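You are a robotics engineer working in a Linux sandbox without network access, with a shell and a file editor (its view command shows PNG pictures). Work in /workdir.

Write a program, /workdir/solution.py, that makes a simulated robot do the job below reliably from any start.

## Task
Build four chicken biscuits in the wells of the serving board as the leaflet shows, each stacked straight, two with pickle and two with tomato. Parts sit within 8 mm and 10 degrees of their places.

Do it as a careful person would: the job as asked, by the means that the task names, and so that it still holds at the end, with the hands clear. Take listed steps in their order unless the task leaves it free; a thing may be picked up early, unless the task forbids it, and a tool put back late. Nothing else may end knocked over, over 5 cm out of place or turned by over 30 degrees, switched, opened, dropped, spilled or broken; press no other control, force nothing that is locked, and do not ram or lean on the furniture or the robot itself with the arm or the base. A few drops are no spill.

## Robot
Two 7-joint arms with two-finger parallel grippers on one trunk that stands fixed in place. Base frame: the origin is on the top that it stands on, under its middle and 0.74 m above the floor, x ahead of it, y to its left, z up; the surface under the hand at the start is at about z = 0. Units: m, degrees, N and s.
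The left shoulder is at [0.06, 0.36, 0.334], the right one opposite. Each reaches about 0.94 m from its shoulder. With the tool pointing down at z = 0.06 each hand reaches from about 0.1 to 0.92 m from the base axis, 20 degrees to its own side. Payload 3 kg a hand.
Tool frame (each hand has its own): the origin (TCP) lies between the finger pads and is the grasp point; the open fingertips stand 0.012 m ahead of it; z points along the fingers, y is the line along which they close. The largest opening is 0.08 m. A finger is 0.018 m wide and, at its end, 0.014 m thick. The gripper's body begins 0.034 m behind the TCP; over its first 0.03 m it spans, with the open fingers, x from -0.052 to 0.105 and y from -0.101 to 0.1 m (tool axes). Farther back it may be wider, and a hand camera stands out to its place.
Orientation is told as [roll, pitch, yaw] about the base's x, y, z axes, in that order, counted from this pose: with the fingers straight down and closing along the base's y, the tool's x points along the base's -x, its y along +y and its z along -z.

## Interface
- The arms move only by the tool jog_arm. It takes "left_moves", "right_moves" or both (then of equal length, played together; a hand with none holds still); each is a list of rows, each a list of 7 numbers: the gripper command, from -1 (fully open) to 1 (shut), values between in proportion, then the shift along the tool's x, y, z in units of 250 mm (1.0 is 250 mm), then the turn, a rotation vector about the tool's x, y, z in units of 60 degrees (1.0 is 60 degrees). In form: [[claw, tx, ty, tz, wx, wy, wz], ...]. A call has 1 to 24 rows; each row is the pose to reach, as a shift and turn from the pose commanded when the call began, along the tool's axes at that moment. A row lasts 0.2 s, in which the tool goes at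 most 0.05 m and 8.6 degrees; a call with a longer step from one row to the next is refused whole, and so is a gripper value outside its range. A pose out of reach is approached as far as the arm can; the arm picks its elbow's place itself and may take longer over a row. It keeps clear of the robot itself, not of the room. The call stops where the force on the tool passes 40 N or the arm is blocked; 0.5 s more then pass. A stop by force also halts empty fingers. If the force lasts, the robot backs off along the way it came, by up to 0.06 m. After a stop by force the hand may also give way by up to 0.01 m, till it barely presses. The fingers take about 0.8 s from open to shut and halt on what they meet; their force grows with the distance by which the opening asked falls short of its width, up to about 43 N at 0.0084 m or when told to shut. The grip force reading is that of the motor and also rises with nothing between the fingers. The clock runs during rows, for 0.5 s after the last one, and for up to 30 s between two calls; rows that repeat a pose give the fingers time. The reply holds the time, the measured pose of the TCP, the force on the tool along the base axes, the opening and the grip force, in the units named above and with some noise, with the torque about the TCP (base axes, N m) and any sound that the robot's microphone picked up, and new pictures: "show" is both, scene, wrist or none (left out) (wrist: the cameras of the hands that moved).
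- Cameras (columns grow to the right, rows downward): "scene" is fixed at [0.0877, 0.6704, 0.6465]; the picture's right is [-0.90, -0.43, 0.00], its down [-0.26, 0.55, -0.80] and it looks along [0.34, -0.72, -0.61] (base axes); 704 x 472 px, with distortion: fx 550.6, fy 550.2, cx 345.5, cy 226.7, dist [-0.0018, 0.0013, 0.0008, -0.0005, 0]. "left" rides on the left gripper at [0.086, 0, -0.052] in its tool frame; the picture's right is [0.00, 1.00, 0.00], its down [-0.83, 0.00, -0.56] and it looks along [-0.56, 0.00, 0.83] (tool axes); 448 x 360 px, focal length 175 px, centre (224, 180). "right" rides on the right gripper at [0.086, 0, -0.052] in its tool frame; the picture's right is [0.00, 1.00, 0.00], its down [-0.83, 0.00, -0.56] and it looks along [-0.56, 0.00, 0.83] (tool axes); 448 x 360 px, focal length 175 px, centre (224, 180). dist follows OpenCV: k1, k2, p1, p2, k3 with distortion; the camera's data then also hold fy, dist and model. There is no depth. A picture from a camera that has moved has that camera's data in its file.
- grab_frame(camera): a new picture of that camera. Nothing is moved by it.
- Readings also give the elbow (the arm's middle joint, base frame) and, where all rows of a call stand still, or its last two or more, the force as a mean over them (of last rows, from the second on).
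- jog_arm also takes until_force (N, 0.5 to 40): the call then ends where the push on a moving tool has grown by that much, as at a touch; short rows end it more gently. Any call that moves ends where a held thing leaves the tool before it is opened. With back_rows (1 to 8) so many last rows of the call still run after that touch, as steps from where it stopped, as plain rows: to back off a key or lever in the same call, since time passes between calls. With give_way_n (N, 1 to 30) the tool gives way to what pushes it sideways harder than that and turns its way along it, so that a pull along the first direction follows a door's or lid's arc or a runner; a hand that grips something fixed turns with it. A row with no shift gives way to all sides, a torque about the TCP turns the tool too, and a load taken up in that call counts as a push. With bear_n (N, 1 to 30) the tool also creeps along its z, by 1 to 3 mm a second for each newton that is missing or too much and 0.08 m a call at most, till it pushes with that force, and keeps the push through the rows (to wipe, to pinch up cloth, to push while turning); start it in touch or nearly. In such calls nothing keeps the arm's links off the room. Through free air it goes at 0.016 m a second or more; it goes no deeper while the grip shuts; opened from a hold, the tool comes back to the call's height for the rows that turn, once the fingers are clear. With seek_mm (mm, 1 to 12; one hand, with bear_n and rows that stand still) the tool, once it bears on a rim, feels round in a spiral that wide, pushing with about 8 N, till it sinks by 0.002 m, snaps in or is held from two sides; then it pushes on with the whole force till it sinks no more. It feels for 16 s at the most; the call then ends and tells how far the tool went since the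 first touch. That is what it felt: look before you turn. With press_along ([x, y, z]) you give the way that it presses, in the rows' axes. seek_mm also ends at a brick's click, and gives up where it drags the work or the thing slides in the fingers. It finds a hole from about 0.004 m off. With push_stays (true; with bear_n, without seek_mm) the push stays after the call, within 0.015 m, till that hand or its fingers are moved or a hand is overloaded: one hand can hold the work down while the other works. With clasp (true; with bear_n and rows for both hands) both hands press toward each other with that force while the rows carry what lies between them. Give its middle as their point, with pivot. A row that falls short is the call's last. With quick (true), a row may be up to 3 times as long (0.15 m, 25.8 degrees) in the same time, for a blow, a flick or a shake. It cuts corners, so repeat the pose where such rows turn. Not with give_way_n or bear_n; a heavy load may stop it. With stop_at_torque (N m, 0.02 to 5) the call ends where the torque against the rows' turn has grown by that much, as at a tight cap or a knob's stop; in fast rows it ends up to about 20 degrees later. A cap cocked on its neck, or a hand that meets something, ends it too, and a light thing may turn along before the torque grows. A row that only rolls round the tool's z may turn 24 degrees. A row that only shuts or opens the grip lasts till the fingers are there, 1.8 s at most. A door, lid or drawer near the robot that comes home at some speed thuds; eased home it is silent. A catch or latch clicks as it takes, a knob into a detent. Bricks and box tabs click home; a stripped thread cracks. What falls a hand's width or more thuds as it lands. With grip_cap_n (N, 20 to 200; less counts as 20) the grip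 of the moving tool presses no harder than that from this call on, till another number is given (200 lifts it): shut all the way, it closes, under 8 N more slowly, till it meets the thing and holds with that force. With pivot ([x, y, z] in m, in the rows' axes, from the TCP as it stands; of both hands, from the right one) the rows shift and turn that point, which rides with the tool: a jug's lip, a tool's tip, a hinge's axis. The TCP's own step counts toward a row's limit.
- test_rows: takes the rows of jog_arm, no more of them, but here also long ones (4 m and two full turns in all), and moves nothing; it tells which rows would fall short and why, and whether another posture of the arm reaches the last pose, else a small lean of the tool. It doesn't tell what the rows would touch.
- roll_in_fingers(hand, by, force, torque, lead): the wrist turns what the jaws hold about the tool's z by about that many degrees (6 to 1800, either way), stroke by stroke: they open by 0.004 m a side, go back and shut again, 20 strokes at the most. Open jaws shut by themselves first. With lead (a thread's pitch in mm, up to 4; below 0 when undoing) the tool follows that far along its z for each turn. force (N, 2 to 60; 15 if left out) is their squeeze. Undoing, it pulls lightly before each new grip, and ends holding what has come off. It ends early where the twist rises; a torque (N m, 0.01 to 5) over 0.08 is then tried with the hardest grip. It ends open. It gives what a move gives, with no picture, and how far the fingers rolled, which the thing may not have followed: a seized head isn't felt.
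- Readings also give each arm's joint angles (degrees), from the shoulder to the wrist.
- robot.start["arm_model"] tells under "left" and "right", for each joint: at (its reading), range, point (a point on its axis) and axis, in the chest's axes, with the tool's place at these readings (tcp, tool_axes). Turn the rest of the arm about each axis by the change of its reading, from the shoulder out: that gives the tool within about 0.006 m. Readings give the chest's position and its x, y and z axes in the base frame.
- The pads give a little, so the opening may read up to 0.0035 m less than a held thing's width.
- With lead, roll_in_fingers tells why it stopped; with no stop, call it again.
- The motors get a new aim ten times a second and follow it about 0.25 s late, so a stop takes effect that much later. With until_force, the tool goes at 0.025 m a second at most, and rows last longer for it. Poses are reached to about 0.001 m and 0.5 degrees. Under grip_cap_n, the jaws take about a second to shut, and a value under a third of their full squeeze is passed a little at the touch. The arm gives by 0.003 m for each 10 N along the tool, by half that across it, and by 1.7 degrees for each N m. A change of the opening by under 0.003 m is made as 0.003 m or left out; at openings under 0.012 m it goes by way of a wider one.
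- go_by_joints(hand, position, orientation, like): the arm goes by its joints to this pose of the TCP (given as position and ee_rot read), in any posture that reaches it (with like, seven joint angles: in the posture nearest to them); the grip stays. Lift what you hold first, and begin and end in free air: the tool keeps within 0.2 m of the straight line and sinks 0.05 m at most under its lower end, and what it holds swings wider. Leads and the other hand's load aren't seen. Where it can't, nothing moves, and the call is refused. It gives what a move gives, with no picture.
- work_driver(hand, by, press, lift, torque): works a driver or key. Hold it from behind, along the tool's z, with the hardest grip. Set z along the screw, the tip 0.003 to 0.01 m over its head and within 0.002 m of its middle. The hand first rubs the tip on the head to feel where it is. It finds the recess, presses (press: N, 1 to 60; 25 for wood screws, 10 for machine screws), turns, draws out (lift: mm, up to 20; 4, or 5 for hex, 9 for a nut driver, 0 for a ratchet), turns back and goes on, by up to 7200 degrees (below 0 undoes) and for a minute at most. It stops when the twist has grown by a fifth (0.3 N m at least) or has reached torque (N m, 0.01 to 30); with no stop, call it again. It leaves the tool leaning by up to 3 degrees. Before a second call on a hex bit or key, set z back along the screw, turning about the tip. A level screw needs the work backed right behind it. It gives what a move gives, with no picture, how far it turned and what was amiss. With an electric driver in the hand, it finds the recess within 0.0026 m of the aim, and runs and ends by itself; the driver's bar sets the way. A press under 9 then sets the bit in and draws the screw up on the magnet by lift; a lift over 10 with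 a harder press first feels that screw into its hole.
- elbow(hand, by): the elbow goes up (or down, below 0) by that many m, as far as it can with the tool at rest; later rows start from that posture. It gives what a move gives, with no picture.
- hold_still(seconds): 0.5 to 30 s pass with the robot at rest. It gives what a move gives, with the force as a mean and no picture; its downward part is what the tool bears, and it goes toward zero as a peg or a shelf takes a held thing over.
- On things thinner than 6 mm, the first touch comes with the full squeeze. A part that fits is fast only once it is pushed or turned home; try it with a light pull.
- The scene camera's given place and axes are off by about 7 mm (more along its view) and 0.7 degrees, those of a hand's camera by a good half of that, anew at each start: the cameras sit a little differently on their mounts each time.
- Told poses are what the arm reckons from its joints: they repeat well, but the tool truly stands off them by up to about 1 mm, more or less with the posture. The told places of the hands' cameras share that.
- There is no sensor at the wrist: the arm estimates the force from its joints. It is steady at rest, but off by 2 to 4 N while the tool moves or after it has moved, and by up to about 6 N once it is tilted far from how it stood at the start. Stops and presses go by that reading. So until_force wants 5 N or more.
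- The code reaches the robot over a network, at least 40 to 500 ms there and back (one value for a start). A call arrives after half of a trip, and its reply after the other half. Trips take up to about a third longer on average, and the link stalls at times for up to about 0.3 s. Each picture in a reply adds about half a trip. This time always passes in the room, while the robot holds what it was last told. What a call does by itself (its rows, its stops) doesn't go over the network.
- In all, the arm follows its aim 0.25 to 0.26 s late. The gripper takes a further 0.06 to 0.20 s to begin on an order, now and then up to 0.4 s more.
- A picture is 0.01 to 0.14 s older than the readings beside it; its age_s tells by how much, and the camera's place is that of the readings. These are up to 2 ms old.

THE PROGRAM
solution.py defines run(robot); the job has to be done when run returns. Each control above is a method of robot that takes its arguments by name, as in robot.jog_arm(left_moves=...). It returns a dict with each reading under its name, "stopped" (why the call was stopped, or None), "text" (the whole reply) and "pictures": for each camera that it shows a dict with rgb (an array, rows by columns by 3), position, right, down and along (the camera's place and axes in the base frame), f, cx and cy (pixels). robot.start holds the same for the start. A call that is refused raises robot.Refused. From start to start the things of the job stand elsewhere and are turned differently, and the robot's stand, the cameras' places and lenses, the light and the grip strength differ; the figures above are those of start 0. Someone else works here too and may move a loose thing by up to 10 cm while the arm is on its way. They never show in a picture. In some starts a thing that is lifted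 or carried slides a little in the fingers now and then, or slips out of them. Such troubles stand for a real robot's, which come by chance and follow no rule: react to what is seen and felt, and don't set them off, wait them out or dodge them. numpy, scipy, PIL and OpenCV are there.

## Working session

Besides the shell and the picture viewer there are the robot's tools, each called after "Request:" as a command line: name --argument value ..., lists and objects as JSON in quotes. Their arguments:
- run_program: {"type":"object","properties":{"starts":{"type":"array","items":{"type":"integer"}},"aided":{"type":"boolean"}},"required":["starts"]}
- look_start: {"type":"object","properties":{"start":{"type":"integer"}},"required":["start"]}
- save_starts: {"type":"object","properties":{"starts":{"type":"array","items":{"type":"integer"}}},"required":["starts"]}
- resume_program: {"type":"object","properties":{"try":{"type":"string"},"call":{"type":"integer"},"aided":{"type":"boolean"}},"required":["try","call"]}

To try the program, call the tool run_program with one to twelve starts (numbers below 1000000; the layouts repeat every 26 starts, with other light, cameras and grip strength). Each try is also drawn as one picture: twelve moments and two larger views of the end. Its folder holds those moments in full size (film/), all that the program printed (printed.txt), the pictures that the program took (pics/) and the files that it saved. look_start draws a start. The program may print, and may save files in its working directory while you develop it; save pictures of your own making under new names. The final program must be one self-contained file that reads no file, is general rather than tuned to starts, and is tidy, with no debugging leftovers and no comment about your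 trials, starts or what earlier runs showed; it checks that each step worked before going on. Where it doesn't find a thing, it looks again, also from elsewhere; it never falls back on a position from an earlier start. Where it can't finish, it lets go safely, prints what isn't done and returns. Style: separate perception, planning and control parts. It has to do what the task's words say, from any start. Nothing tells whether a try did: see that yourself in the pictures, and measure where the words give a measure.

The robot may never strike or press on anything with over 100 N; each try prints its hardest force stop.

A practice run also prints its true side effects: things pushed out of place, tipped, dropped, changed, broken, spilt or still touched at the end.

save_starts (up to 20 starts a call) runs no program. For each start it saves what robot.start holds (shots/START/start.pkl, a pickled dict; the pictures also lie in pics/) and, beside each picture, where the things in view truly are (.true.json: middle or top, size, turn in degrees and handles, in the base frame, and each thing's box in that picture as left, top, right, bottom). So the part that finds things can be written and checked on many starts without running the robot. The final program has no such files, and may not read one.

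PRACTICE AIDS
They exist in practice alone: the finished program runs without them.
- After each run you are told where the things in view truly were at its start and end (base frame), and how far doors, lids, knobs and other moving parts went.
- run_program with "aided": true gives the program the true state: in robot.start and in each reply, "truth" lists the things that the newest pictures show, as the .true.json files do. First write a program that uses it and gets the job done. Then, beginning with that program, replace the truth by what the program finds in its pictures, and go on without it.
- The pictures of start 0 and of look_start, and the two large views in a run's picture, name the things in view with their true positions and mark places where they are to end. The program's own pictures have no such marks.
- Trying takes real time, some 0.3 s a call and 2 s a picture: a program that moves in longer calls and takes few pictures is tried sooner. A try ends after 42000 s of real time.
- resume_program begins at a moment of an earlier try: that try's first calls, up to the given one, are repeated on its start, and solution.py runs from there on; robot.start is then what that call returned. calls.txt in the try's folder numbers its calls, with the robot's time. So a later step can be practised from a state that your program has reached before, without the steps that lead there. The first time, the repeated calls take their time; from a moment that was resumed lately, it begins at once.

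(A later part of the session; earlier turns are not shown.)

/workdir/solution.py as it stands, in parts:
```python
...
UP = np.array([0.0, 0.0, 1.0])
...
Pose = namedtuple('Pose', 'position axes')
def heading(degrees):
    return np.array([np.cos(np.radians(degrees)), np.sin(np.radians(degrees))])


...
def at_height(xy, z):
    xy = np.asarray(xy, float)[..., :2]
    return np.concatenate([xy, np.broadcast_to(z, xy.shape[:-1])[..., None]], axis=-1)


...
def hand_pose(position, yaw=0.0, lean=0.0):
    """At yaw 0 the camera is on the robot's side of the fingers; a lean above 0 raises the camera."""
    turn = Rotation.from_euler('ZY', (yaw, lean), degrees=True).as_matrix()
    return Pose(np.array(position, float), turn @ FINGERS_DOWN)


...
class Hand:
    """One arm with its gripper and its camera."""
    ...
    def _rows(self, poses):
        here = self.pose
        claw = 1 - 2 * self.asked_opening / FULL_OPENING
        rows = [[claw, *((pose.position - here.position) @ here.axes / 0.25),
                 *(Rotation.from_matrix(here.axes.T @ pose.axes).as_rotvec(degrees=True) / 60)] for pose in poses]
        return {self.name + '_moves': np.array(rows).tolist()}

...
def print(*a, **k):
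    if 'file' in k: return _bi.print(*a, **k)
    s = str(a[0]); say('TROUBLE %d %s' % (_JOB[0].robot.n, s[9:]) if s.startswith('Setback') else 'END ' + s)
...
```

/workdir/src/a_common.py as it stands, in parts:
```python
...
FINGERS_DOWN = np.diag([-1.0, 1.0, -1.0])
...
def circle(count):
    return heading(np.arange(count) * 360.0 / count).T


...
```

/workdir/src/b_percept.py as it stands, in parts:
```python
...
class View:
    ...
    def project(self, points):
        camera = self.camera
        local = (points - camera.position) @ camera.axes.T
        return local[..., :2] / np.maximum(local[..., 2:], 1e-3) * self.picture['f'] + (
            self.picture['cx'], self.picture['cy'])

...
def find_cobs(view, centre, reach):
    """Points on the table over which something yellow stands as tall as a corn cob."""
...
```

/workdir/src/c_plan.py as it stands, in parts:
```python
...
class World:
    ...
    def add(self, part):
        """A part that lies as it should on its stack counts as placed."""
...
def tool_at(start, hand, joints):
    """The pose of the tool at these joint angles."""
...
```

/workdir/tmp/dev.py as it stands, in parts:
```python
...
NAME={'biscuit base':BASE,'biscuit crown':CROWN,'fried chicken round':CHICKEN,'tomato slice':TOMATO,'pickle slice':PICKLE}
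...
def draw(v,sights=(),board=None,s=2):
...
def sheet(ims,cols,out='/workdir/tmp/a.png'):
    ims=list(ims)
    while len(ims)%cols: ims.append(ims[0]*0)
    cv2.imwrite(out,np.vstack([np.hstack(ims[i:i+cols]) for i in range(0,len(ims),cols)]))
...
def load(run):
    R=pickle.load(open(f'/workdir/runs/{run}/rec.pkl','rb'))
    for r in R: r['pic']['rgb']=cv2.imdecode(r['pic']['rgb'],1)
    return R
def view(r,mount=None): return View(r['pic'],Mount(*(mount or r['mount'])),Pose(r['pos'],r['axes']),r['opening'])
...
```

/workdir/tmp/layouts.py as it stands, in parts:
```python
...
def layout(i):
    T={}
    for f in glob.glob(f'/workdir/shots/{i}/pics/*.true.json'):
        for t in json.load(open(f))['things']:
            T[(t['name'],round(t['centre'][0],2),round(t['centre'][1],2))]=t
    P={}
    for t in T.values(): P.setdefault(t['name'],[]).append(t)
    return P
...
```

```bash
cd /workdir; ls tmp; cat tmp/dev.py; ls shots | tr '\n' ' '
```

```text
a.png
b.png
bias.py
body.py
col.py
dev.py
ev.sh
feat.py
kin.py
layouts.py
lib0.py
m0.png
m1.png
m2.png
miss.py
mont.py
moved.py
odd.py
probe.py
res.py
show.py
showres.py
st.py
sub.py
t1.py
t10.py
t11.py
t12.py
t13.py
t14.py
t15.py
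t2.py
t3.py
t4.py
t5.py
t6.py
t7.py
t8.py
t9.py
zoom.py
import pickle,glob,time,sys,numpy as np,cv2
exec(open('/workdir/src/a_common.py').read()+open('/workdir/src/b_percept.py').read()+open('/workdir/src/c_plan.py').read())
NAME={'biscuit base':BASE,'biscuit crown':CROWN,'fried chicken round':CHICKEN,'tomato slice':TOMATO,'pickle slice':PICKLE}
def toolpose(p,rpy): return Pose(np.array(p),Rotation.from_euler('xyz',rpy,degrees=True).as_matrix()@FINGERS_DOWN)
def trueboard(T):
    for t in T:
        if 'board' in t['name']:
            yaw=t['yaw']+90; c=np.array(t['centre'][:2])-0.035*heading(yaw); return Frame(c[0],c[1],wrapped(yaw))
def draw(v,sights=(),board=None,s=2):
    im=v.picture['rgb'][...,::-1].copy(); im[v.clear<1]=im[v.clear<1]//2+(60,0,0)
    im=cv2.resize(im,None,fx=s,fy=s,interpolation=cv2.INTER_CUBIC)
    for x in sights:
        P,n,w=silhouette(v,x.kind,x.foot)
        for p,ww in zip(v.project(P),w): cv2.circle(im,tuple(((p+.5)*s-.5).round().astype(int).tolist()),1,(0,255,0) if not ww else (255,0,255),-1)
        cv2.putText(im,'%s %.2f'%(x.kind.name.split()[-2 if 'slice' in x.kind.name or 'round' in x.kind.name else -1][:3],x.quality),tuple((v.project(x.foot)*s-(20,0)).astype(int).tolist()),0,0.4,(255,0,0),1)
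    if board:
        cv2.polylines(im,[((v.project(at_height(board.to_base(BOARD_OUTLINE),BOARD_TOP))+.5)*s).astype(np.int32)],True,(0,255,255),1)
    return im
def sheet(ims,cols,out='/workdir/tmp/a.png'):
    ims=list(ims)
    while len(ims)%cols: ims.append(ims[0]*0)
    cv2.imwrite(out,np.vstack([np.hstack(ims[i:i+cols]) for i in range(0,len(ims),cols)]))
KN={k.name:k for k in KINDS}
def load(run):
    R=pickle.load(open(f'/workdir/runs/{run}/rec.pkl','rb'))
    for r in R: r['pic']['rgb']=cv2.imdecode(r['pic']['rgb'],1)
    return R
def view(r,mount=None): return View(r['pic'],Mount(*(mount or r['mount'])),Pose(r['pos'],r['axes']),r['opening'])
def label(im,s): cv2.putText(im,s,(4,im.shape[0]-8),0,0.5,(0,255,0),1); return im
def face_fill(v,k,foot):
    P=foot+at_height(np.concatenate([circle(12)*k.diameter*f for f in (0.12,0.25,0.37)]),k.height); px=v.project(P); ok=sample(v.clear,px[None])[0]>0.99
    return float(sample(v.colour_match(k),px[None])[0][ok].mean())

def truepart(r,k):
    T=[t for t in r['truth'] or [] if NAME.get(t['name']) is k]
    if not T: return None
    t=min(T,key=lambda t:np.linalg.norm(np.array(t['centre'])-r['pos'])); return np.array(t['centre'])-UP*k.height/2
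def mounts(R):
    M={}
    for h in SIDES:
        c=[r for r in R if r['hand']==h and r['tag'].startswith('calib')]
        m=Mount(); m.balance_white([r['pic'] for r in c[:3]]); last=[r for r in R if r['hand']==h][-1]['mount']; M[h]=(last[0],last[1],m.gains)
    return M
0 1 10 11 12 13 14 15 16 17 18 19 2 20 21 22 23 24 25 3 4 5 6 7 8 9 
```

```bash
cd /workdir; cat > tmp/probe2.py <<'E'

def run(robot):
    hand = Hand(robot, 'left')
    hand.asked_opening = 0.051
    print(hand.pose.position, hand.joints, robot.start.get('chest position'))
    place = np.array([0.131, 0.0085, 0.055])
    for yaw in np.arange(-90, 46, 15.0):
        pose = hand_pose(place + UP * 0.0185, yaw)
        over = Pose(pose.position + at_height(heading(yaw) * 0.025, 0.045), pose.axes)
        t = robot.test_rows(**hand._rows([over, pose]))['text']
        print(yaw, t[:420].replace('\n', ' | '))
E
cat src/[a-d]_*.py tmp/probe2.py > solution.py; cat tmp/kin.py | head -60; python - <<'E'
import pickle
for s in (17,16,0):
    S=pickle.load(open(f'/workdir/shots/{s}/start.pkl','rb')); print(s,S['chest position'],S['chest axes'])
E
cat tmp/layouts.py | head -30
```

```text
import numpy as np,pickle
from scipy.spatial.transform import Rotation as Rot
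from scipy.optimize import least_squares
R0=np.diag([-1.,1.,-1.])
def rodr(a,t):
    K=np.array([[0,-a[2],a[1]],[a[2],0,-a[0]],[-a[1],a[0],0]]); return np.eye(3)+np.sin(t)*K+(1-np.cos(t))*K@K
class Arm:
    def __init__(s,start,h):
        m=start['arm_model'][h]; C=np.array(start['chest axes']).T; o=np.array(start['chest position'])
        s.at=np.array(m['at']); s.lim=np.array(m['range']); s.pt=np.array(m['point'])@C.T+o
        s.ax=np.array(m['axis'])@C.T; s.ax/=np.linalg.norm(s.ax,axis=1)[:,None]
        s.tcp=C@m['tcp']+o; s.R=C@np.array(m['tool_axes']).T
    def fk(s,q):
        R=np.eye(3); t=np.zeros(3); P=[];A=[]
        for p,a,d in zip(s.pt,s.ax,np.radians(q-s.at)):
            P.append(R@p+t); A.append(R@a)
            r=rodr(a,d); t=t+R@(p-r@p); R=R@r
        return R@s.tcp+t,R@s.R,np.array(P),np.array(A)
    def ik(s,p,R,q0,fix=None):
        q=np.array(q0,float)
        for it in range(60):
            tp,tR,P,A=s.fk(q)
            e=np.r_[p-tp,0.3*Rot.from_matrix(R@tR.T).as_rotvec()]
            if np.linalg.norm(e)<1e-4: return q
            J=np.r_[np.cross(A,tp-P).T,0.3*A.T]
            if fix is not None: J[:,fix]=0
            d=J.T@np.linalg.solve(J@J.T+1e-4*np.eye(6),e)
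            d*=min(1,0.3/np.abs(d).max()); q=np.clip(q+np.degrees(d),s.lim[:,0]+1,s.lim[:,1]-1)
        return None
def tool(yaw,lean=0,dirn=0):
    """lean: hand leans toward azimuth dirn"""
    a=np.radians(dirn); return rodr(np.array([-np.sin(a),np.cos(a),0]),np.radians(lean))@rodr(np.array([0,0,1.]),np.radians(yaw))@R0
17 [-0.0001, 0.0002, 0.3341] [[1.0, 0.0, 0.0], [0.0, 1.0, 0.0], [0.0, 0.0, 1.0]]
16 [0.0001, -0.0001, 0.3339] [[1.0, 0.0, 0.0], [0.0, 1.0, 0.0], [0.0, 0.0, 1.0]]
0 [-0.0, -0.0, 0.3341] [[1.0, 0.0004, 0.0], [-0.0004, 1.0, 0.0], [0.0, 0.0, 1.0]]
import json,glob,numpy as np
def layout(i):
    T={}
    for f in glob.glob(f'/workdir/shots/{i}/pics/*.true.json'):
        for t in json.load(open(f))['things']:
            T[(t['name'],round(t['centre'][0],2),round(t['centre'][1],2))]=t
    P={}
    for t in T.values(): P.setdefault(t['name'],[]).append(t)
    return P
if __name__=='__main__':
  for i in range(26):
    P=layout(i); out=[]
    for n,s in (('biscuit base',1),('biscuit crown',1),('fried chicken round',-1),('pickle slice',-1),('tomato slice',-1)):
        c=np.array([t['centre'][:2] for t in P.get(n,[])]).reshape(-1,2)
        ro=np.hypot(c[:,0]-.06,c[:,1]-.36*s); rx=np.hypot(c[:,0]-.06,c[:,1]+.36*s)
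        out.append(n.split()[-2 if 'slice' in n else 1][:3]+' '+' '.join('%d/%d'%(100*a+.5,100*b+.5) for a,b in sorted(zip(ro,rx)) if a<.30)+'(%d)'%len(c))
    b=P['serving board'][0]
    print(i,b['centre'][:2],b['yaw'],' | '.join(out))
```

Request:
resume_program --try "033_start43" --call 332 --aided true

```text
start 43: the program ran to its end; ended at 545 s after 10 calls; force stops 0; side effects: slider crown2 is still touched; picture: runs/034_start43/film.png
truly, at the start (base frame, m): serving board middle [0.213, 0.062, 0.009], turned -88.0 degrees; biscuit base middle [0.24, 0.286, 0.012], turned -91.0 degrees; fried chicken round middle [0.219, -0.15, 0.013], turned -53.0 degrees; pickle slice middle [0.23, -0.249, 0.008], turned -22.0 degrees; biscuit crown middle [0.241, 0.386, 0.015], turned 2.0 degrees; biscuit base middle [0.31, 0.285, 0.012], turned -24.0 degrees; fried chicken round middle [0.289, -0.142, 0.013], turned 14.0 degrees; tomato slice middle [0.3, -0.242, 0.008], turned 45.0 degrees; biscuit crown middle [0.311, 0.385, 0.015], turned 69.0 degrees; biscuit base middle [0.38, 0.283, 0.012], turned 43.0 degrees; fried chicken round middle [0.358, -0.135, 0.013], turned 81.0 degrees; tomato slice middle [0.369, -0.234, 0.008], turned 112.0 degrees; biscuit crown middle [0.381, 0.383, 0.015], turned 136.0 degrees; biscuit base middle [0.45, 0.282, 0.012], turned 110.0 degrees; fried chicken round middle [0.428, -0.127, 0.013], turned 148.0 degrees; pickle slice middle [0.439, -0.226, 0.008], turned 179.0 degrees
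truly, at the end (base frame, m): serving board middle [0.213, 0.062, 0.009], turned -88.0 degrees; biscuit base middle [0.128, 0.108, 0.022], turned 32.0 degrees; fried chicken round middle [0.131, 0.009, 0.039], turned 130.0 degrees; biscuit crown middle [0.241, 0.386, 0.015], turned 2.0 degrees; biscuit base middle [0.229, 0.112, 0.022], turned -168.0 degrees; fried chicken round middle [0.232, 0.013, 0.038], turned 55.0 degrees; tomato slice middle [0.131, 0.008, 0.051], turned -116.0 degrees; biscuit crown middle [0.311, 0.385, 0.015], turned 69.0 degrees; fried chicken round middle [0.128, 0.11, 0.039], turned 156.0 degrees; tomato slice middle [0.226, 0.112, 0.051], turned 83.0 degrees; biscuit crown middle [0.381, 0.384, 0.052], turned 136.0 degrees; biscuit base middle [0.231, 0.012, 0.022], turned 110.0 degrees; fried chicken round middle [0.227, 0.113, 0.039], turned 168.0 degrees; pickle slice middle [0.127, 0.108, 0.051], turned -136.0 degrees; biscuit crown middle [0.232, 0.012, 0.066], turned -157.0 degrees; small sheet pan middle [0.346, 0.334, 0.006], turned -91.0 degrees
[0.3812 0.3841 0.0587] [-49.8   8.6  35.5 166.4 -36.1   8.4 -18.7] [-0.0002, -0.0002, 0.3339]
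-90.0 left hand would fall short: row 1, 2 (row 1: joint 1 at its end (1 is at the shoulder); short by 0.213 m and 22.0 degrees; another posture of the arm reaches the last pose)
-75.0 left hand would fall short: row 1, 2 (row 1: joint 1 at its end (1 is at the shoulder); short by 0.205 m and 15.0 degrees; another posture of the arm reaches the last pose)
-60.0 left hand would fall short: row 1, 2 (row 1: joint 1 at its end (1 is at the shoulder); short by 0.196 m and 8.0 degrees; another posture of the arm reaches the last pose)
-45.0 left hand would fall short: row 1, 2 (row 1: joint 1 at its end (1 is at the shoulder); short by 0.187 m and 2.0 degrees; another posture of the arm reaches the last pose)
-30.0 left hand would fall short: row 1, 2 (row 1: joint 1 at its end (1 is at the shoulder); short by 0.18 m and 4.0 degrees; another posture of the arm reaches the last pose)
-15.0 left hand would fall short: row 1, 2 (row 1: joint 1 at its end (1 is at the shoulder); short by 0.174 m and 10.0 degrees; another posture of the arm reaches the last pose)
0.0 left hand would fall short: row 1, 2 (row 1: joint 1 at its end (1 is at the shoulder); short by 0.172 m and 16.0 degrees; another posture of the arm reaches the last pose)
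15.0 left hand would fall short: row 1, 2 (row 1: joint 1 at its end (1 is at the shoulder); short by 0.175 m and 22.0 degrees; another posture of the arm reaches the last pose)
30.0 left hand would fall short: row 1, 2 (row 1: joint 1, 4 at its end (1 is at the shoulder); short by 0.176 m and 28.0 degrees; another posture of the arm reaches the last pose)
45.0 left hand would fall short: row 1, 2 (row 1: joint 1, 4 at its end (1 is at the shoulder); short by 0.181 m and 36.0 degrees; another posture of the arm reaches the last pose)
```

```bash
cd /workdir; python - <<'E'
import pickle,glob,numpy as np
np.set_printoptions(linewidth=200,suppress=True,precision=0)
S=pickle.load(open('shots/17/start.pkl','rb'))
for h in ('left','right'): print(h,S['arm_model'][h]['range'])
R=pickle.load(open('runs/033_start43/rec.pkl','rb'))
for r in R:
    if r['hand']=='left' and r['n']<480 and not r['tag'].startswith('check_hold'): print(r['n'],r['tag'][:22].ljust(22),(r['pos']*1000).round(),r['q'])
E
```

```text
left [[-164.0, 164.0], [-99.0, 99.0], [-164.0, 164.0], [6.0, 174.0], [-164.0, 164.0], [-33.0, 179.0], [-209.0, 119.0]]
right [[-164.0, 164.0], [-99.0, 99.0], [-164.0, 164.0], [6.0, 174.0], [-164.0, 164.0], [-33.0, 179.0], [-209.0, 119.0]]
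17 look_from<calibrate    [340. 260. 190.] [  8. -12.   7. 153.  10.  68.   9.]
19 look_from<calibrate    [370. 300. 130.] [  3.  -8.   3. 162.  25.  41.  30.]
21 look_from<calibrate    [329. 200. 130.] [ 17.  -7.  17. 159.  -7.  47. -15.]
23 look_from<calibrate    [380.  20. 191.] [ 21.  11.  19. 126.  17.  68.  31.]
26 look_for<pick          [450. 282.  58.] [  8.  13.   2. 156.  -4.  12.  14.]
41 look_for<place         [256.  13.  76.] [ 42.  10.  16. 156. -10.  15.  68.]
44 look_for<pick          [378. 284.  57.] [  7.   7.   5. 168.  -5.   6. -23.]
62 look_for<place         [150. -10.  76.] [ 44.   8.  28. 159. -18.  14.  44.]
67 look_for<pick          [309. 284.  57.] [  35.   17.  -26.  151. -150.  -16.  -56.]
92 look_for<place         [252. 112.  77.] [ 23.   0.  29. 171.  -2.  10.  53.]
97 look_for<pick          [241. 286.  57.] [  49.   15.  -34.  158. -154.  -15.  -43.]
122 look_for<place         [128.  83.  77.] [  2. -25.  96. 169.  72.  26. -62.]
124 look_from<find_board   [320.  59. 190.] [-52. -31.  90. 137.  46.  81.   8.]
306 look_for<pick          [451. 383.  58.] [-130.  -19.  137.  153.   46.   18.  -37.]
321 look_for<place         [257.  13. 119.] [-28. -27.  97. 153.  52.  35.  24.]
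324 look_for<pick          [382. 382.  58.] [-47.   8.  34. 166. -36.   8. -19.]
353 look_from<survey       [349. 150. 180.] [-61. -14.  89. 141.  28.  74.   8.]
355 look_from<survey       [361. 340. 180.] [-65. -17.  69. 149.  15.  73. -11.]
357 look_from<survey       [431. 320. 170.] [-72.  -8.  78. 145.  11.  60.  -3.]
359 look_from<survey       [430. 149. 170.] [-82. -16. 108. 136.  26.  63.   7.]
361 look_from<survey       [430. -30. 170.] [-89. -31. 126. 114.  40.  72.  16.]
363 look_from<survey       [330. -30. 170.] [-79. -22. 125. 125.  40.  72.  22.]
365 look_from<find_board   [321.  60. 190.] [-70.  -1. 111. 140.  22.  66.  27.]
367 look_from<find_board   [320.  61. 190.] [-70.  -0. 111. 140.  21.  65.  28.]
370 look_for<pick          [391. 381.  57.] [-57.  12.  41. 164. -47.  10.  60.]
396 look_from<survey       [349. 149. 180.] [-61. -15.  90. 141.  29.  74.   7.]
398 look_from<survey       [359. 340. 179.] [-66. -17.  70. 149.  16.  74. -11.]
400 look_from<survey       [431. 320. 171.] [-72. -10.  78. 145.  12.  60.  -4.]
402 look_from<survey       [430. 150. 170.] [-82. -16. 108. 136.  27.  63.   6.]
404 look_from<survey       [431. -30. 169.] [-88. -32. 125. 114.  41.  73.  16.]
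406 look_from<survey       [330. -29. 170.] [-79. -22. 124. 125.  40.  72.  21.]
408 look_from<find_board   [320.  60. 190.] [-69.  -0. 110. 140.  22.  65.  28.]
410 look_from<find_board   [320.  60. 190.] [-69.  -0. 110. 140.  22.  65.  27.]
413 look_for<pick          [391. 382.  58.] [-64.  13.  47. 163. -50.  13.  33.]
442 look_from<survey       [349. 150. 181.] [-87.   1. 115. 142.  16.  70.  19.]
444 look_from<survey       [360. 340. 180.] [-110.   17.  112.  149.  -12.   72.   15.]
446 look_from<survey       [430. 320. 171.] [-101.    8.  106.  145.   -6.   59.   10.]
448 look_from<survey       [430. 150. 170.] [-90. -11. 116. 136.  22.  62.  10.]
450 look_from<survey       [430. -30. 170.] [-93. -28. 131. 114.  37.  70.  18.]
452 look_from<survey       [331. -30. 169.] [-85. -19. 131. 126.  37.  70.  23.]
454 look_from<find_board   [320.  60. 190.] [-79.  -1. 120. 140.  22.  66.  27.]
456 look_from<find_board   [320.  60. 190.] [-79.  -0. 120. 140.  22.  65.  28.]
459 look_for<pick          [392. 383.  59.] [-132.  -11.  139.  164.   41.   10.   -3.]
```

```bash
cd /workdir; python - <<'E'
import pickle,glob,numpy as np
np.set_printoptions(linewidth=200,suppress=True,precision=0)
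for d in sorted(glob.glob('runs/03[0-3]*')):
    R=pickle.load(open(d+'/rec.pkl','rb'))
    s=''
    for h in ('left','right'):
        Q=np.array([r['q'] for r in R if r['hand']==h and abs(r['q'][4])<90])
        s+=' | j1 %4d %4d j3 %4d %4d j4 %3d j5 %4d %4d j6 %3d j7 %4d %4d'%(Q[:,0].min(),Q[:,0].max(),Q[:,2].min(),Q[:,2].max(),Q[:,3].max(),Q[:,4].min(),Q[:,4].max(),Q[:,5].min(),Q[:,6].min(),Q[:,6].max())
    print(d[5:],s)
E
```

```text
030_start11  | j1   -3   43 j3    0   37 j4 170 j5  -10   23 j6   5 j7  -15   66 | j1   11   51 j3   -7   21 j4 169 j5  -16   21 j6   4 j7  -14   74
030_start13  | j1   -2   41 j3    1   24 j4 166 j5  -11   23 j6   6 j7  -15   62 | j1   10   49 j3   -5   19 j4 168 j5  -14   22 j6   4 j7  -14   80
030_start14  | j1    4   64 j3  -12   24 j4 170 j5  -15   21 j6   4 j7  -13   73 | j1    1   40 j3    0   26 j4 169 j5  -11   24 j6   4 j7  -15   68
030_start15  | j1    0   49 j3  -20   25 j4 169 j5  -11   24 j6   4 j7  -49  115 | j1    5   54 j3   -9   23 j4 169 j5  -13   23 j6   4 j7  -14   90
030_start16  | j1  -58   56 j3    2  118 j4 171 j5  -41   39 j6   8 j7  -50   63 | j1    4   47 j3    0   27 j4 167 j5  -21   23 j6   4 j7  -15   70
030_start17  | j1 -120   43 j3    3  130 j4 173 j5  -46   79 j6   5 j7  -63   68 | j1    8   51 j3   -2   27 j4 169 j5  -20   23 j6   4 j7  -15   83
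030_start18  | j1    0   41 j3   -3   19 j4 168 j5   -9   24 j6   8 j7  -15   63 | j1   15   87 j3  -32   19 j4 169 j5  -13   23 j6   3 j7  -18   74
030_start19  | j1    5   47 j3   -5   25 j4 170 j5  -16   23 j6   4 j7  -15   64 | j1    3   46 j3  -10   33 j4 165 j5  -23   24 j6   6 j7  -15   75
030_start20  | j1    3   44 j3  -12   22 j4 169 j5  -12   23 j6   3 j7  -14   70 | j1    3   43 j3    0   19 j4 171 j5  -12   23 j6   3 j7  -15   90
030_start21  | j1   -4   43 j3    4   32 j4 171 j5  -14   25 j6   8 j7  -15   70 | j1   11   52 j3   -6   21 j4 168 j5  -15   22 j6   4 j7  -14   81
030_start22  | j1    1   50 j3  -11   22 j4 168 j5  -15   23 j6   5 j7  -14   67 | j1    3   43 j3   -2   18 j4 162 j5  -14   24 j6   7 j7  -15   62
030_start23  | j1    4   63 j3  -11   21 j4 166 j5  -11   20 j6   6 j7  -14   70 | j1    2   38 j3   -2   22 j4 168 j5  -11   24 j6   4 j7  -15   67
031_start24  | j1    0   43 j3   -8   21 j4 164 j5  -10   24 j6   7 j7  -15   63 | j1    6   66 j3  -34   33 j4 169 j5  -32   26 j6   3 j7  -19  100
031_start25  | j1    0   39 j3   -7   25 j4 170 j5  -15   23 j6   4 j7  -35   71 | j1    0  114 j3  -67   25 j4 165 j5  -10   43 j6   5 j7  -40  114
031_start26  | j1   -1   55 j3  -12   29 j4 163 j5  -17   22 j6   7 j7  -14   78 | j1   -2   89 j3  -39   31 j4 169 j5  -15   44 j6   5 j7  -54  117
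031_start27  | j1 -104   44 j3  -11  137 j4 170 j5  -81   44 j6   4 j7  -40  117 | j1    7   49 j3   -4   31 j4 170 j5  -17   23 j6   3 j7  -15   78
031_start28  | j1  -11   56 j3  -12   35 j4 166 j5  -23   22 j6   6 j7  -14   97 | j1  -32   38 j3  -12   56 j4 169 j5  -34   26 j6   3 j7  -16  105
031_start29  | j1   -8   98 j3  -53   35 j4 170 j5  -16   33 j6   4 j7  -14  117 | j1  -11   41 j3   -8   40 j4 166 j5  -31   24 j6   4 j7  -36   81
032_start27  | j1    0   39 j3  -10   31 j4 170 j5  -16   23 j6   4 j7  -41   69 | j1    7   48 j3   -5   22 j4 170 j5  -13   23 j6   3 j7  -14   78
032_start30  | j1   -8   57 j3  -32   36 j4 168 j5  -14   26 j6   7 j7  -25  103 | j1  -14   68 j3  -31   39 j4 166 j5  -23   26 j6   5 j7  -17  112
032_start31  | j1  -59   46 j3  -11  105 j4 173 j5  -43   71 j6   6 j7  -34   97 | j1    5   54 j3  -11   36 j4 169 j5  -18   22 j6   4 j7  -14   67
032_start32  | j1   -7   42 j3   -8   34 j4 171 j5  -15   23 j6   3 j7  -14   81 | j1   -1   72 j3  -11   26 j4 168 j5  -11   23 j6   4 j7  -15  102
032_start33  | j1    1   68 j3  -17   39 j4 170 j5  -19   23 j6   4 j7  -15   79 | j1   -7   37 j3   -9   35 j4 170 j5  -18   24 j6   3 j7  -31   77
032_start34  | j1  -78   51 j3  -12  122 j4 171 j5  -42   61 j6   6 j7  -15   68 | j1   -7   52 j3   -4   34 j4 166 j5  -19   23 j6   5 j7  -20   88
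033_start35  | j1   11   52 j3   -6   15 j4 166 j5   -8   22 j6   6 j7  -16   60 | j1    2   41 j3   -4   19 j4 167 j5  -15   24 j6   5 j7  -15   56
033_start36  | j1    0   44 j3    1   22 j4 165 j5  -11   24 j6   7 j7  -15   63 | j1    8   48 j3   -2   18 j4 169 j5  -12   22 j6   3 j7  -14   88
033_start38  | j1   -3   43 j3    1   24 j4 168 j5  -11   24 j6   6 j7  -15   67 | j1    9   46 j3   -3   28 j4 166 j5  -21   22 j6   5 j7  -14   95
033_start42  | j1  -31  160 j3 -122   74 j4 172 j5  -62   44 j6   8 j7  -53   94 | j1    5   49 j3    0   28 j4 167 j5  -22   22 j6   4 j7  -14   70
033_start43  | j1 -132   44 j3    2  139 j4 173 j5  -89   72 j6   5 j7  -67   78 | j1    8   51 j3   -2   28 j4 169 j5  -21   23 j6   4 j7  -14   92
033_start50  | j1    0   42 j3  -10   19 j4 164 j5  -11   23 j6   7 j7  -15   63 | j1   10   49 j3   -5   25 j4 170 j5  -15   22 j6   4 j7  -13   72
033_start51  | j1   -5   40 j3   -3   28 j4 170 j5  -12   24 j6   4 j7  -32   69 | j1   11   58 j3  -10   24 j4 165 j5  -15   22 j6   6 j7  -14   78
033_start52  | j1    4   57 j3   -5   40 j4 170 j5  -24   22 j6   4 j7  -14   83 | j1   -4   38 j3   -1   30 j4 169 j5  -14   24 j6   4 j7  -16   67
033_start53  | j1   -3   44 j3    0   36 j4 170 j5  -11   23 j6   3 j7  -30   69 | j1    5   45 j3    0   21 j4 170 j5  -13   23 j6   3 j7  -18   80
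033_start54  | j1   10   71 j3  -16   24 j4 166 j5  -11   20 j6   5 j7  -13   75 | j1    0   39 j3   -1   28 j4 169 j5  -11   24 j6   3 j7  -15   71
033_start55  | j1    9   63 j3  -12   28 j4 170 j5  -15   20 j6   4 j7  -13   73 | j1   -1   36 j3   -4   23 j4 166 j5  -12   25 j6   5 j7  -16   65
033_start56  | j1    0   43 j3   -4   22 j4 168 j5  -10   23 j6   8 j7  -15   68 | j1    4   47 j3    1   20 j4 166 j5  -12   24 j6   6 j7  -15   87
```

```bash
cd /workdir; python - <<'E'
exec(open('/workdir/tmp/dev.py').read())
np.set_printoptions(linewidth=200,suppress=True,precision=3)
S=pickle.load(open('shots/17/start.pkl','rb'))
for g in ([25.0, -10, 0, 165, 0, 25, 0],[58.0, 13, -45, 147, -157, -25, -27]):
    p=tool_at(S,'left',np.array(g)); print(p.position, Rotation.from_matrix(p.axes@FINGERS_DOWN).as_euler('ZYX',degrees=True))
for d in sorted(glob.glob('runs/03[0-3]*')):
    R=pickle.load(open(d+'/rec.pkl','rb')); first=None; prev=None; seen={}
    for r in R:
        for t in r['truth'] or []:
            if t['name'] not in NAME:
                c=np.array(t['centre']); key=(t['name'],round(c[0]/0.04),round(c[1]/0.034))
                k=[k for k in seen if k[0]==t['name'] and np.linalg.norm(seen[k][0]-c)<0.02]
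                if not k: seen[key]=(c,r['n'],r['tag']); continue
                k=k[0]
                if np.linalg.norm(seen[k][0]-c)>0.0012: print(d[5:],t['name'],seen[k],'->',c,r['n'],r['tag'])
                seen[k]=(c,r['n'],r['tag'])
    Q=np.array([r['q'] for r in R if abs(r['q'][4])>=90])
E
grep -n "grasp\|placed" runs/033_start53/out.txt | sed -n 9,26p | cut -c1-150
```

```text
[0.378 0.212 0.139] [-25.002  -0.005   0.001]
[0.327 0.264 0.107] [160.224   0.522   0.306]
51:  grasp chicken round [0.417, -0.1473, 0.004]  r 0.416 off 0 yaw 0 lean 0/0 fold 0 cost 1.50
59:      placed 0 [0.3362, 0.0894, 0.03] off 1.4
60:  grasp chicken round [0.347, -0.1476, 0.004]  r 0.357 off 0 yaw -40 lean 0/0 fold 0 cost 0.44
67:      placed 2 [0.2381, 0.0845, 0.03] off 0.6
68:  grasp chicken round [0.277, -0.1478, 0.004]  r 0.304 off 0 yaw 224 lean 0/0 fold 1 cost 0.00
75:      placed 1 [0.3427, -0.0111, 0.03] off 0.5
76:  grasp chicken round [0.2071, -0.1483, 0.004]  r 0.258 off 0 yaw 215 lean 0/0 fold 1 cost 0.87
84:      placed 3 [0.2436, -0.016, 0.03] off 0.6
88:  grasp pickle slice [0.4174, -0.2472, 0.004]  r 0.375 off 0 yaw -10 lean 0/0 fold 0 cost 1.88
95:      placed 2 [0.2378, 0.0839, 0.047] off 0.3
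96:  grasp tomato slice [0.3475, -0.2476, 0.004]  r 0.309 off 0 yaw 40 lean 0/0 fold 0 cost 0.44
103:      placed 0 [0.3373, 0.0884, 0.047] off 0.5
104:  grasp tomato slice [0.2773, -0.248, 0.004]  r 0.244 off 0 yaw 247 lean 0/0 fold 1 cost 0.44
111:      placed 3 [0.2444, -0.0165, 0.047] off 1.4
112:  grasp pickle slice [0.2073, -0.2483, 0.004]  r 0.185 off 0 yaw 207 lean 0/-8 fold 1 cost 2.91
119:      placed 1 [0.3422, -0.0103, 0.047] off 0.9
123:  grasp biscuit crown [0.438, 0.3542, 0.004]  r 0.378 off 0 yaw 0 lean 0/0 fold 0 cost 0.42
130:      placed 1 [0.3429, -0.0112, 0.055] off 0.3
```

```bash
cd /workdir; python - <<'E'
exec(open('/workdir/tmp/dev.py').read())
np.set_printoptions(linewidth=200,suppress=True,precision=3)
R=pickle.load(open('runs/033_start53/rec.pkl','rb')); last=None
for r in R:
    c=[(t['centre'],t['yaw']) for t in r['truth'] or [] if 'cob' in t['name'] and t['centre'][0]>0.39 and t['centre'][1]>-0.4]
    if c and c!=last: print(r['n'],r['tag'],r['pos'],c); last=c
print([t for r in R[:1] for t in r['truth'] if 'cob' in t['name']][:1])
E
sed -n 88,103p runs/033_start53/out.txt | cut -c1-170; cat tmp/body.py | head -40
```

```text
[]
  grasp pickle slice [0.4174, -0.2472, 0.004]  r 0.375 off 0 yaw -10 lean 0/0 fold 0 cost 1.88
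    202 look_for<pick t 318 r [0.4179, -0.2478, 0.0539] w 0.0498 F 0.0 le slice [0.417, -0.247, 0.008] rel [1.1, 0.6, 49.9] tilt 0 
    208 check_hold<pick t 325 r [0.4173, -0.2473, 0.0552] w 0.04 F 0.3 le slice [0.417, -0.247, 0.044] rel [0.4, 0.2, 15.2] tilt 0 42.8/0.1 40.0/0.6
      held ([0.2, -0.0, 14.6], 'q 0.90 face 1.00')
    211 check_hold<place t 330 r [0.2643, 0.0838, 0.108] w 0.04 F 0.0 le slice [0.264, 0.084, 0.098] rel [0.2, 0.1, 14.0] tilt 1 
      held ([-0.4, 0.0, 14.6], 'q 0.95 face 1.00')
    217 look_for<place t 338 r [0.2626, 0.0834, 0.1069] w 0.05 F 0.0 le slice [0.237, 0.083, 0.051] rel [25.6, -0.5, 59.9] tilt 0 
      placed 2 [0.2378, 0.0839, 0.047] off 0.3
  grasp tomato slice [0.3475, -0.2476, 0.004]  r 0.309 off 0 yaw 40 lean 0/0 fold 0 cost 0.44
    220 look_for<pick t 342 r [0.3488, -0.2477, 0.0546] w 0.056 F 0.1 to slice [0.347, -0.248, 0.008] rel [1.5, 0.7, 50.6] tilt 0 
    226 check_hold<pick t 350 r [0.3472, -0.247, 0.0545] w 0.0464 F 1.1 to slice [0.347, -0.247, 0.044] rel [0.2, 0.2, 14.5] tilt 0 49.2/0.1 46.4/1.4
      held ([-0.8, -0.0, 14.6], 'q 0.99 face 0.98')
    229 check_hold<place t 355 r [0.3617, 0.0887, 0.1079] w 0.0464 F 0.9 to slice [0.361, 0.089, 0.097] rel [0.7, 0.3, 14.9] tilt 0 
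      held ([-0.7, -0.0, 14.6], 'q 0.99 face 0.98')
    235 look_for<place t 362 r [0.3629, 0.0888, 0.1065] w 0.0564 F 0.0 to slice [0.336, 0.088, 0.051] rel [26.5, -1.1, 59.7] tilt 0 
      placed 0 [0.3373, 0.0884, 0.047] off 0.5
def rodr(a,t):
    K=np.array([[0,-a[2],a[1]],[a[2],0,-a[0]],[-a[1],a[0],0]]); return np.eye(3)+np.sin(t)*K+(1-np.cos(t))*K@K
def tool(yaw,lean=0,dirn=0):
    a=np.radians(dirn); return rodr(np.array([-np.sin(a),np.cos(a),0]),np.radians(lean))@rodr(np.array([0,0,1.]),np.radians(yaw))@R0
def rpy(R): return [float(x) for x in Rot.from_matrix(R@R0).as_euler('xyz',degrees=True)]
def run(robot):
    import builtins
    f=open('out.txt','w'); global print
    print=lambda *a: None
    say=lambda *a: (builtins.print(*a,file=f),f.flush())
    b=Bot(robot); rec=[]
    def keep(tag,L,hs):
        for h in hs:
            rec.append(dict(tag=tag,hand=h,pic=L['pictures'][h],p=L[h+'_position'],rpy=L[h+'_ee_rot'],truth=L.get('truth')))
            say(tag,h,L[h+'_position'],np.round(L[h+'_joint angles']).astype(int),L['time_s'],L['stopped'],[k for k in L if 'reach' in k])
    def both(tag,p,psi,lean):
        L=b.go(show='wrist',hold=1,left=(p,rpy(tool(psi,lean,psi))),right=([p[0],-p[1],p[2]],rpy(tool(-psi,lean,-psi))))
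        keep(tag,L,['left','right'])
    b.go(left=([0.40,0.30,0.27],[0,0,0]),right=([0.40,-0.30,0.27],[0,0,0]))
    both('A',[0.34,0.26,0.19],0,30)
    both('B',[0.33,0.20,0.13],-55,20)
    both('C',[0.37,0.30,0.13],45,20)
    b.go(left=([0.40,0.38,0.25],[0,0,0]),right=([0.40,-0.38,0.25],[0,0,0]))
    for h,sg in (('left',1),('right',-1)):
        for tag,p,psi,lean in (('D',[0.34,0.02,0.19],0,30),('E',[0.33,0.0,0.11],0,0),('F',[0.30,0.0,0.11],-45,0),('G',[0.33,0.0,0.08],0,25)):
            L=b.go(show='wrist',hold=1,**{h:([p[0],sg*p[1],p[2]],rpy(tool(sg*psi,lean,sg*psi)))}); keep(tag,L,[h])
        b.go(**{h:([0.40,sg*0.38,0.25],[0,0,0])})
    pickle.dump(rec,open('rec.pkl','wb'))
```

```bash
cd /workdir; python - <<'E'
exec(open('/workdir/tmp/dev.py').read())
exec(open('/workdir/tmp/layouts.py').read().split("if __name__")[0])
np.set_printoptions(linewidth=200,suppress=True,precision=3)
P=layout(1)
for n in P:
    if n not in NAME: print(n,[(t['centre'],t['size'],t['yaw']) for t in P[n]])
R=load('033_start53'); r=R[0]; M=[x for x in R if x['hand']=='right'][-1]['mount']
v=view(r,M); cobs=find_cobs(v,np.array([0.29,-0.25]),0.35)
near=cobs[np.linalg.norm(cobs-(0.417,-0.364),axis=1)<0.036]; print(near.min(0),near.max(0),len(near))
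im=draw(v)
for p in v.project(at_height(cobs,0.0)): cv2.circle(im,tuple((p*2).astype(int).tolist()),1,(0,0,255),-1)
r2=[x for x in R if x['n']==202][0]; r3=[x for x in R if x['n']==208][0]
sheet([im,draw(view(r2)),draw(view(r3)),draw(view([x for x in R if x['n']==220][0]))],2)
E
```

```text
serving board [([0.325, 0.038, 0.009], [0.2, 0.27, 0.017], -87.0)]
[ 0.41 -0.36] [ 0.43  -0.345] 18
```

View /workdir/tmp/a.png

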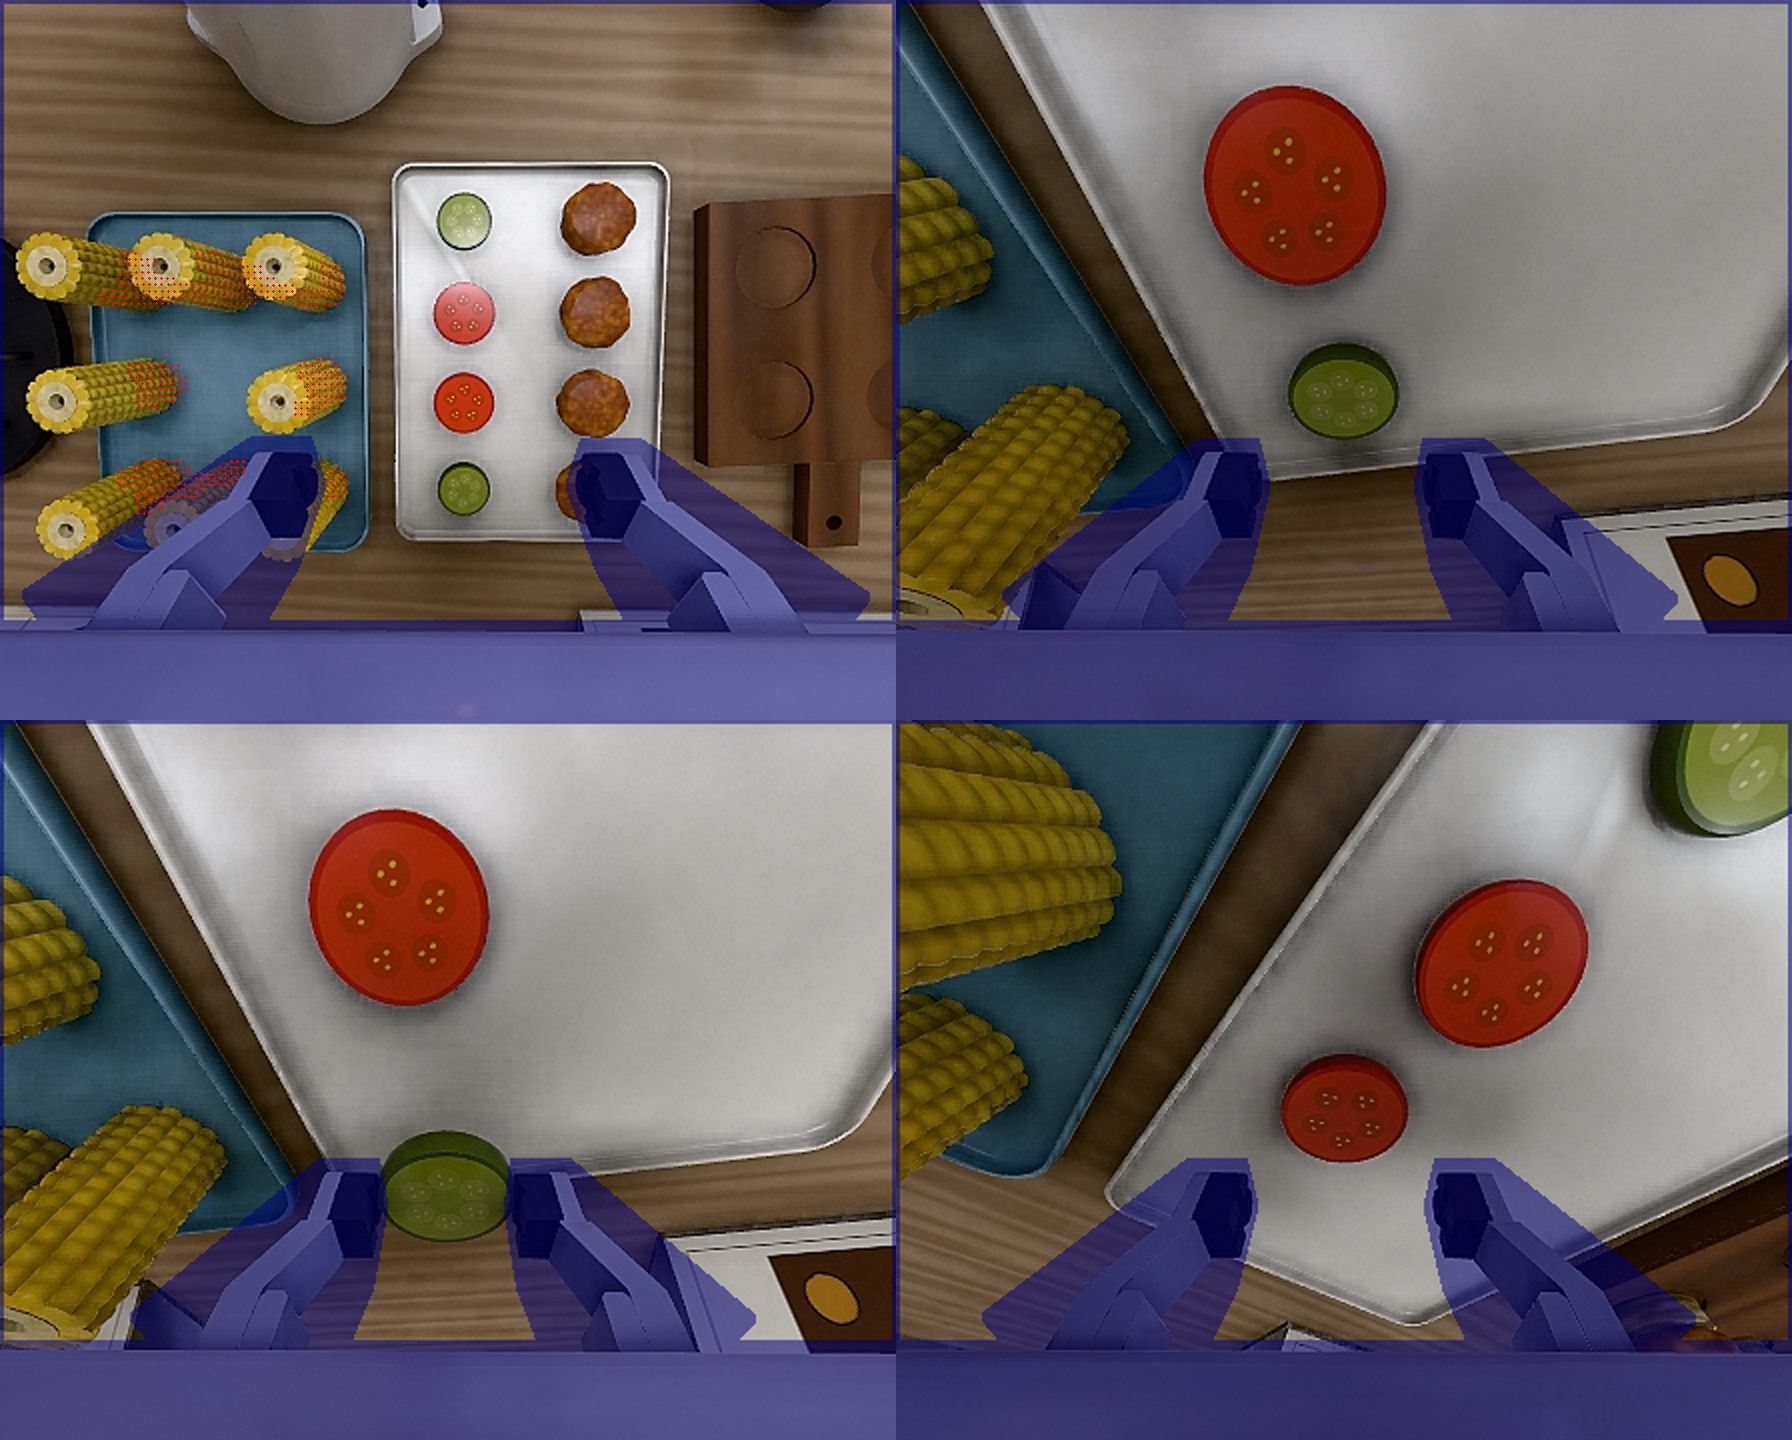

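```bash
cd /workdir; grep -h -A8 '"corn cob"' shots/*/pics/*.true.json | tr -d ' \n' | cut -c1-600; echo; python - <<'E'
import json,glob,pickle
s=set()
for f in glob.glob('/workdir/shots/*/pics/*.true.json'):
    for t in json.load(open(f))['things']: s.add((t['name'],tuple(t['size'])))
for d in glob.glob('/workdir/runs/03*'):
    try: R=pickle.load(open(d+'/rec.pkl','rb'))
    except Exception: continue
    for r in R:
        for t in r['truth'] or []:
            if t['tilt']<3: s.add((t['name'],tuple(t['size'])))
for x in sorted(s):
    if 'biscuit b' not in x[0] and 'slice' not in x[0] and 'chicken' not in x[0] and 'crown' not in x[0]: print(x)
E
```

```text
{"time_s":0.0,"things":[{"name":"servingboard","centre":[0.316,-0.037,0.009],"size":[0.2,0.27,0.017],"yaw":-89.0,"tilt":0,"foot_top_z":[0.0,0.017],"box":[147,0,181,50]},{"name":"friedchickenround","centre":[0.227,-0.236,0.013],"size":[0.055,0.055,0.017],"yaw":-56.0,"tilt":0,"foot_top_z":[0.004,0.021]},{"name":"pickleslice","centre":[0.233,-0.336,0.008],"size":[0.042,0.042,0.008],"yaw":-25.0,"tilt":0,"foot_top_z":[0.004,0.012]},{"name":"biscuitbase","centre":[0.278,0.191,0.012],"size":[0.054,0.054,0.016],"yaw":-27.0,"tilt":0,"foot_top_z":[0.004,0.02]},{"name":"friedchickenround","centre":[0.297

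('corn cob', (0.045, 0.045, 0.068))
('serving board', (0.2, 0.27, 0.017))
('white dish', (0.21, 0.296, 0.011))
```

```bash
cd /workdir; python - <<'E'
import cv2,glob,numpy as np
fs=sorted(glob.glob('runs/033_start53/film/*')); print(fs)
ims=[cv2.imread(f) for f in ['start0/pics/000_scene.png']+[fs[i] for i in (2,6,7)]]
ims=[cv2.resize(i,(880,590),interpolation=cv2.INTER_CUBIC) for i in ims]
cv2.imwrite('tmp/b.png',np.vstack([np.hstack(ims[:2]),np.hstack(ims[2:])]))
E
```

```text
['runs/033_start53/film/00_0s.png', 'runs/033_start53/film/01_28s.png', 'runs/033_start53/film/02_54s.png', 'runs/033_start53/film/03_91s.png', 'runs/033_start53/film/04_117s.png', 'runs/033_start53/film/05_147s.png', 'runs/033_start53/film/06_186s.png', 'runs/033_start53/film/07_230s.png', 'runs/033_start53/film/08_287s.png', 'runs/033_start53/film/09_395s.png', 'runs/033_start53/film/10_487s.png', 'runs/033_start53/film/11_582s.png']
```

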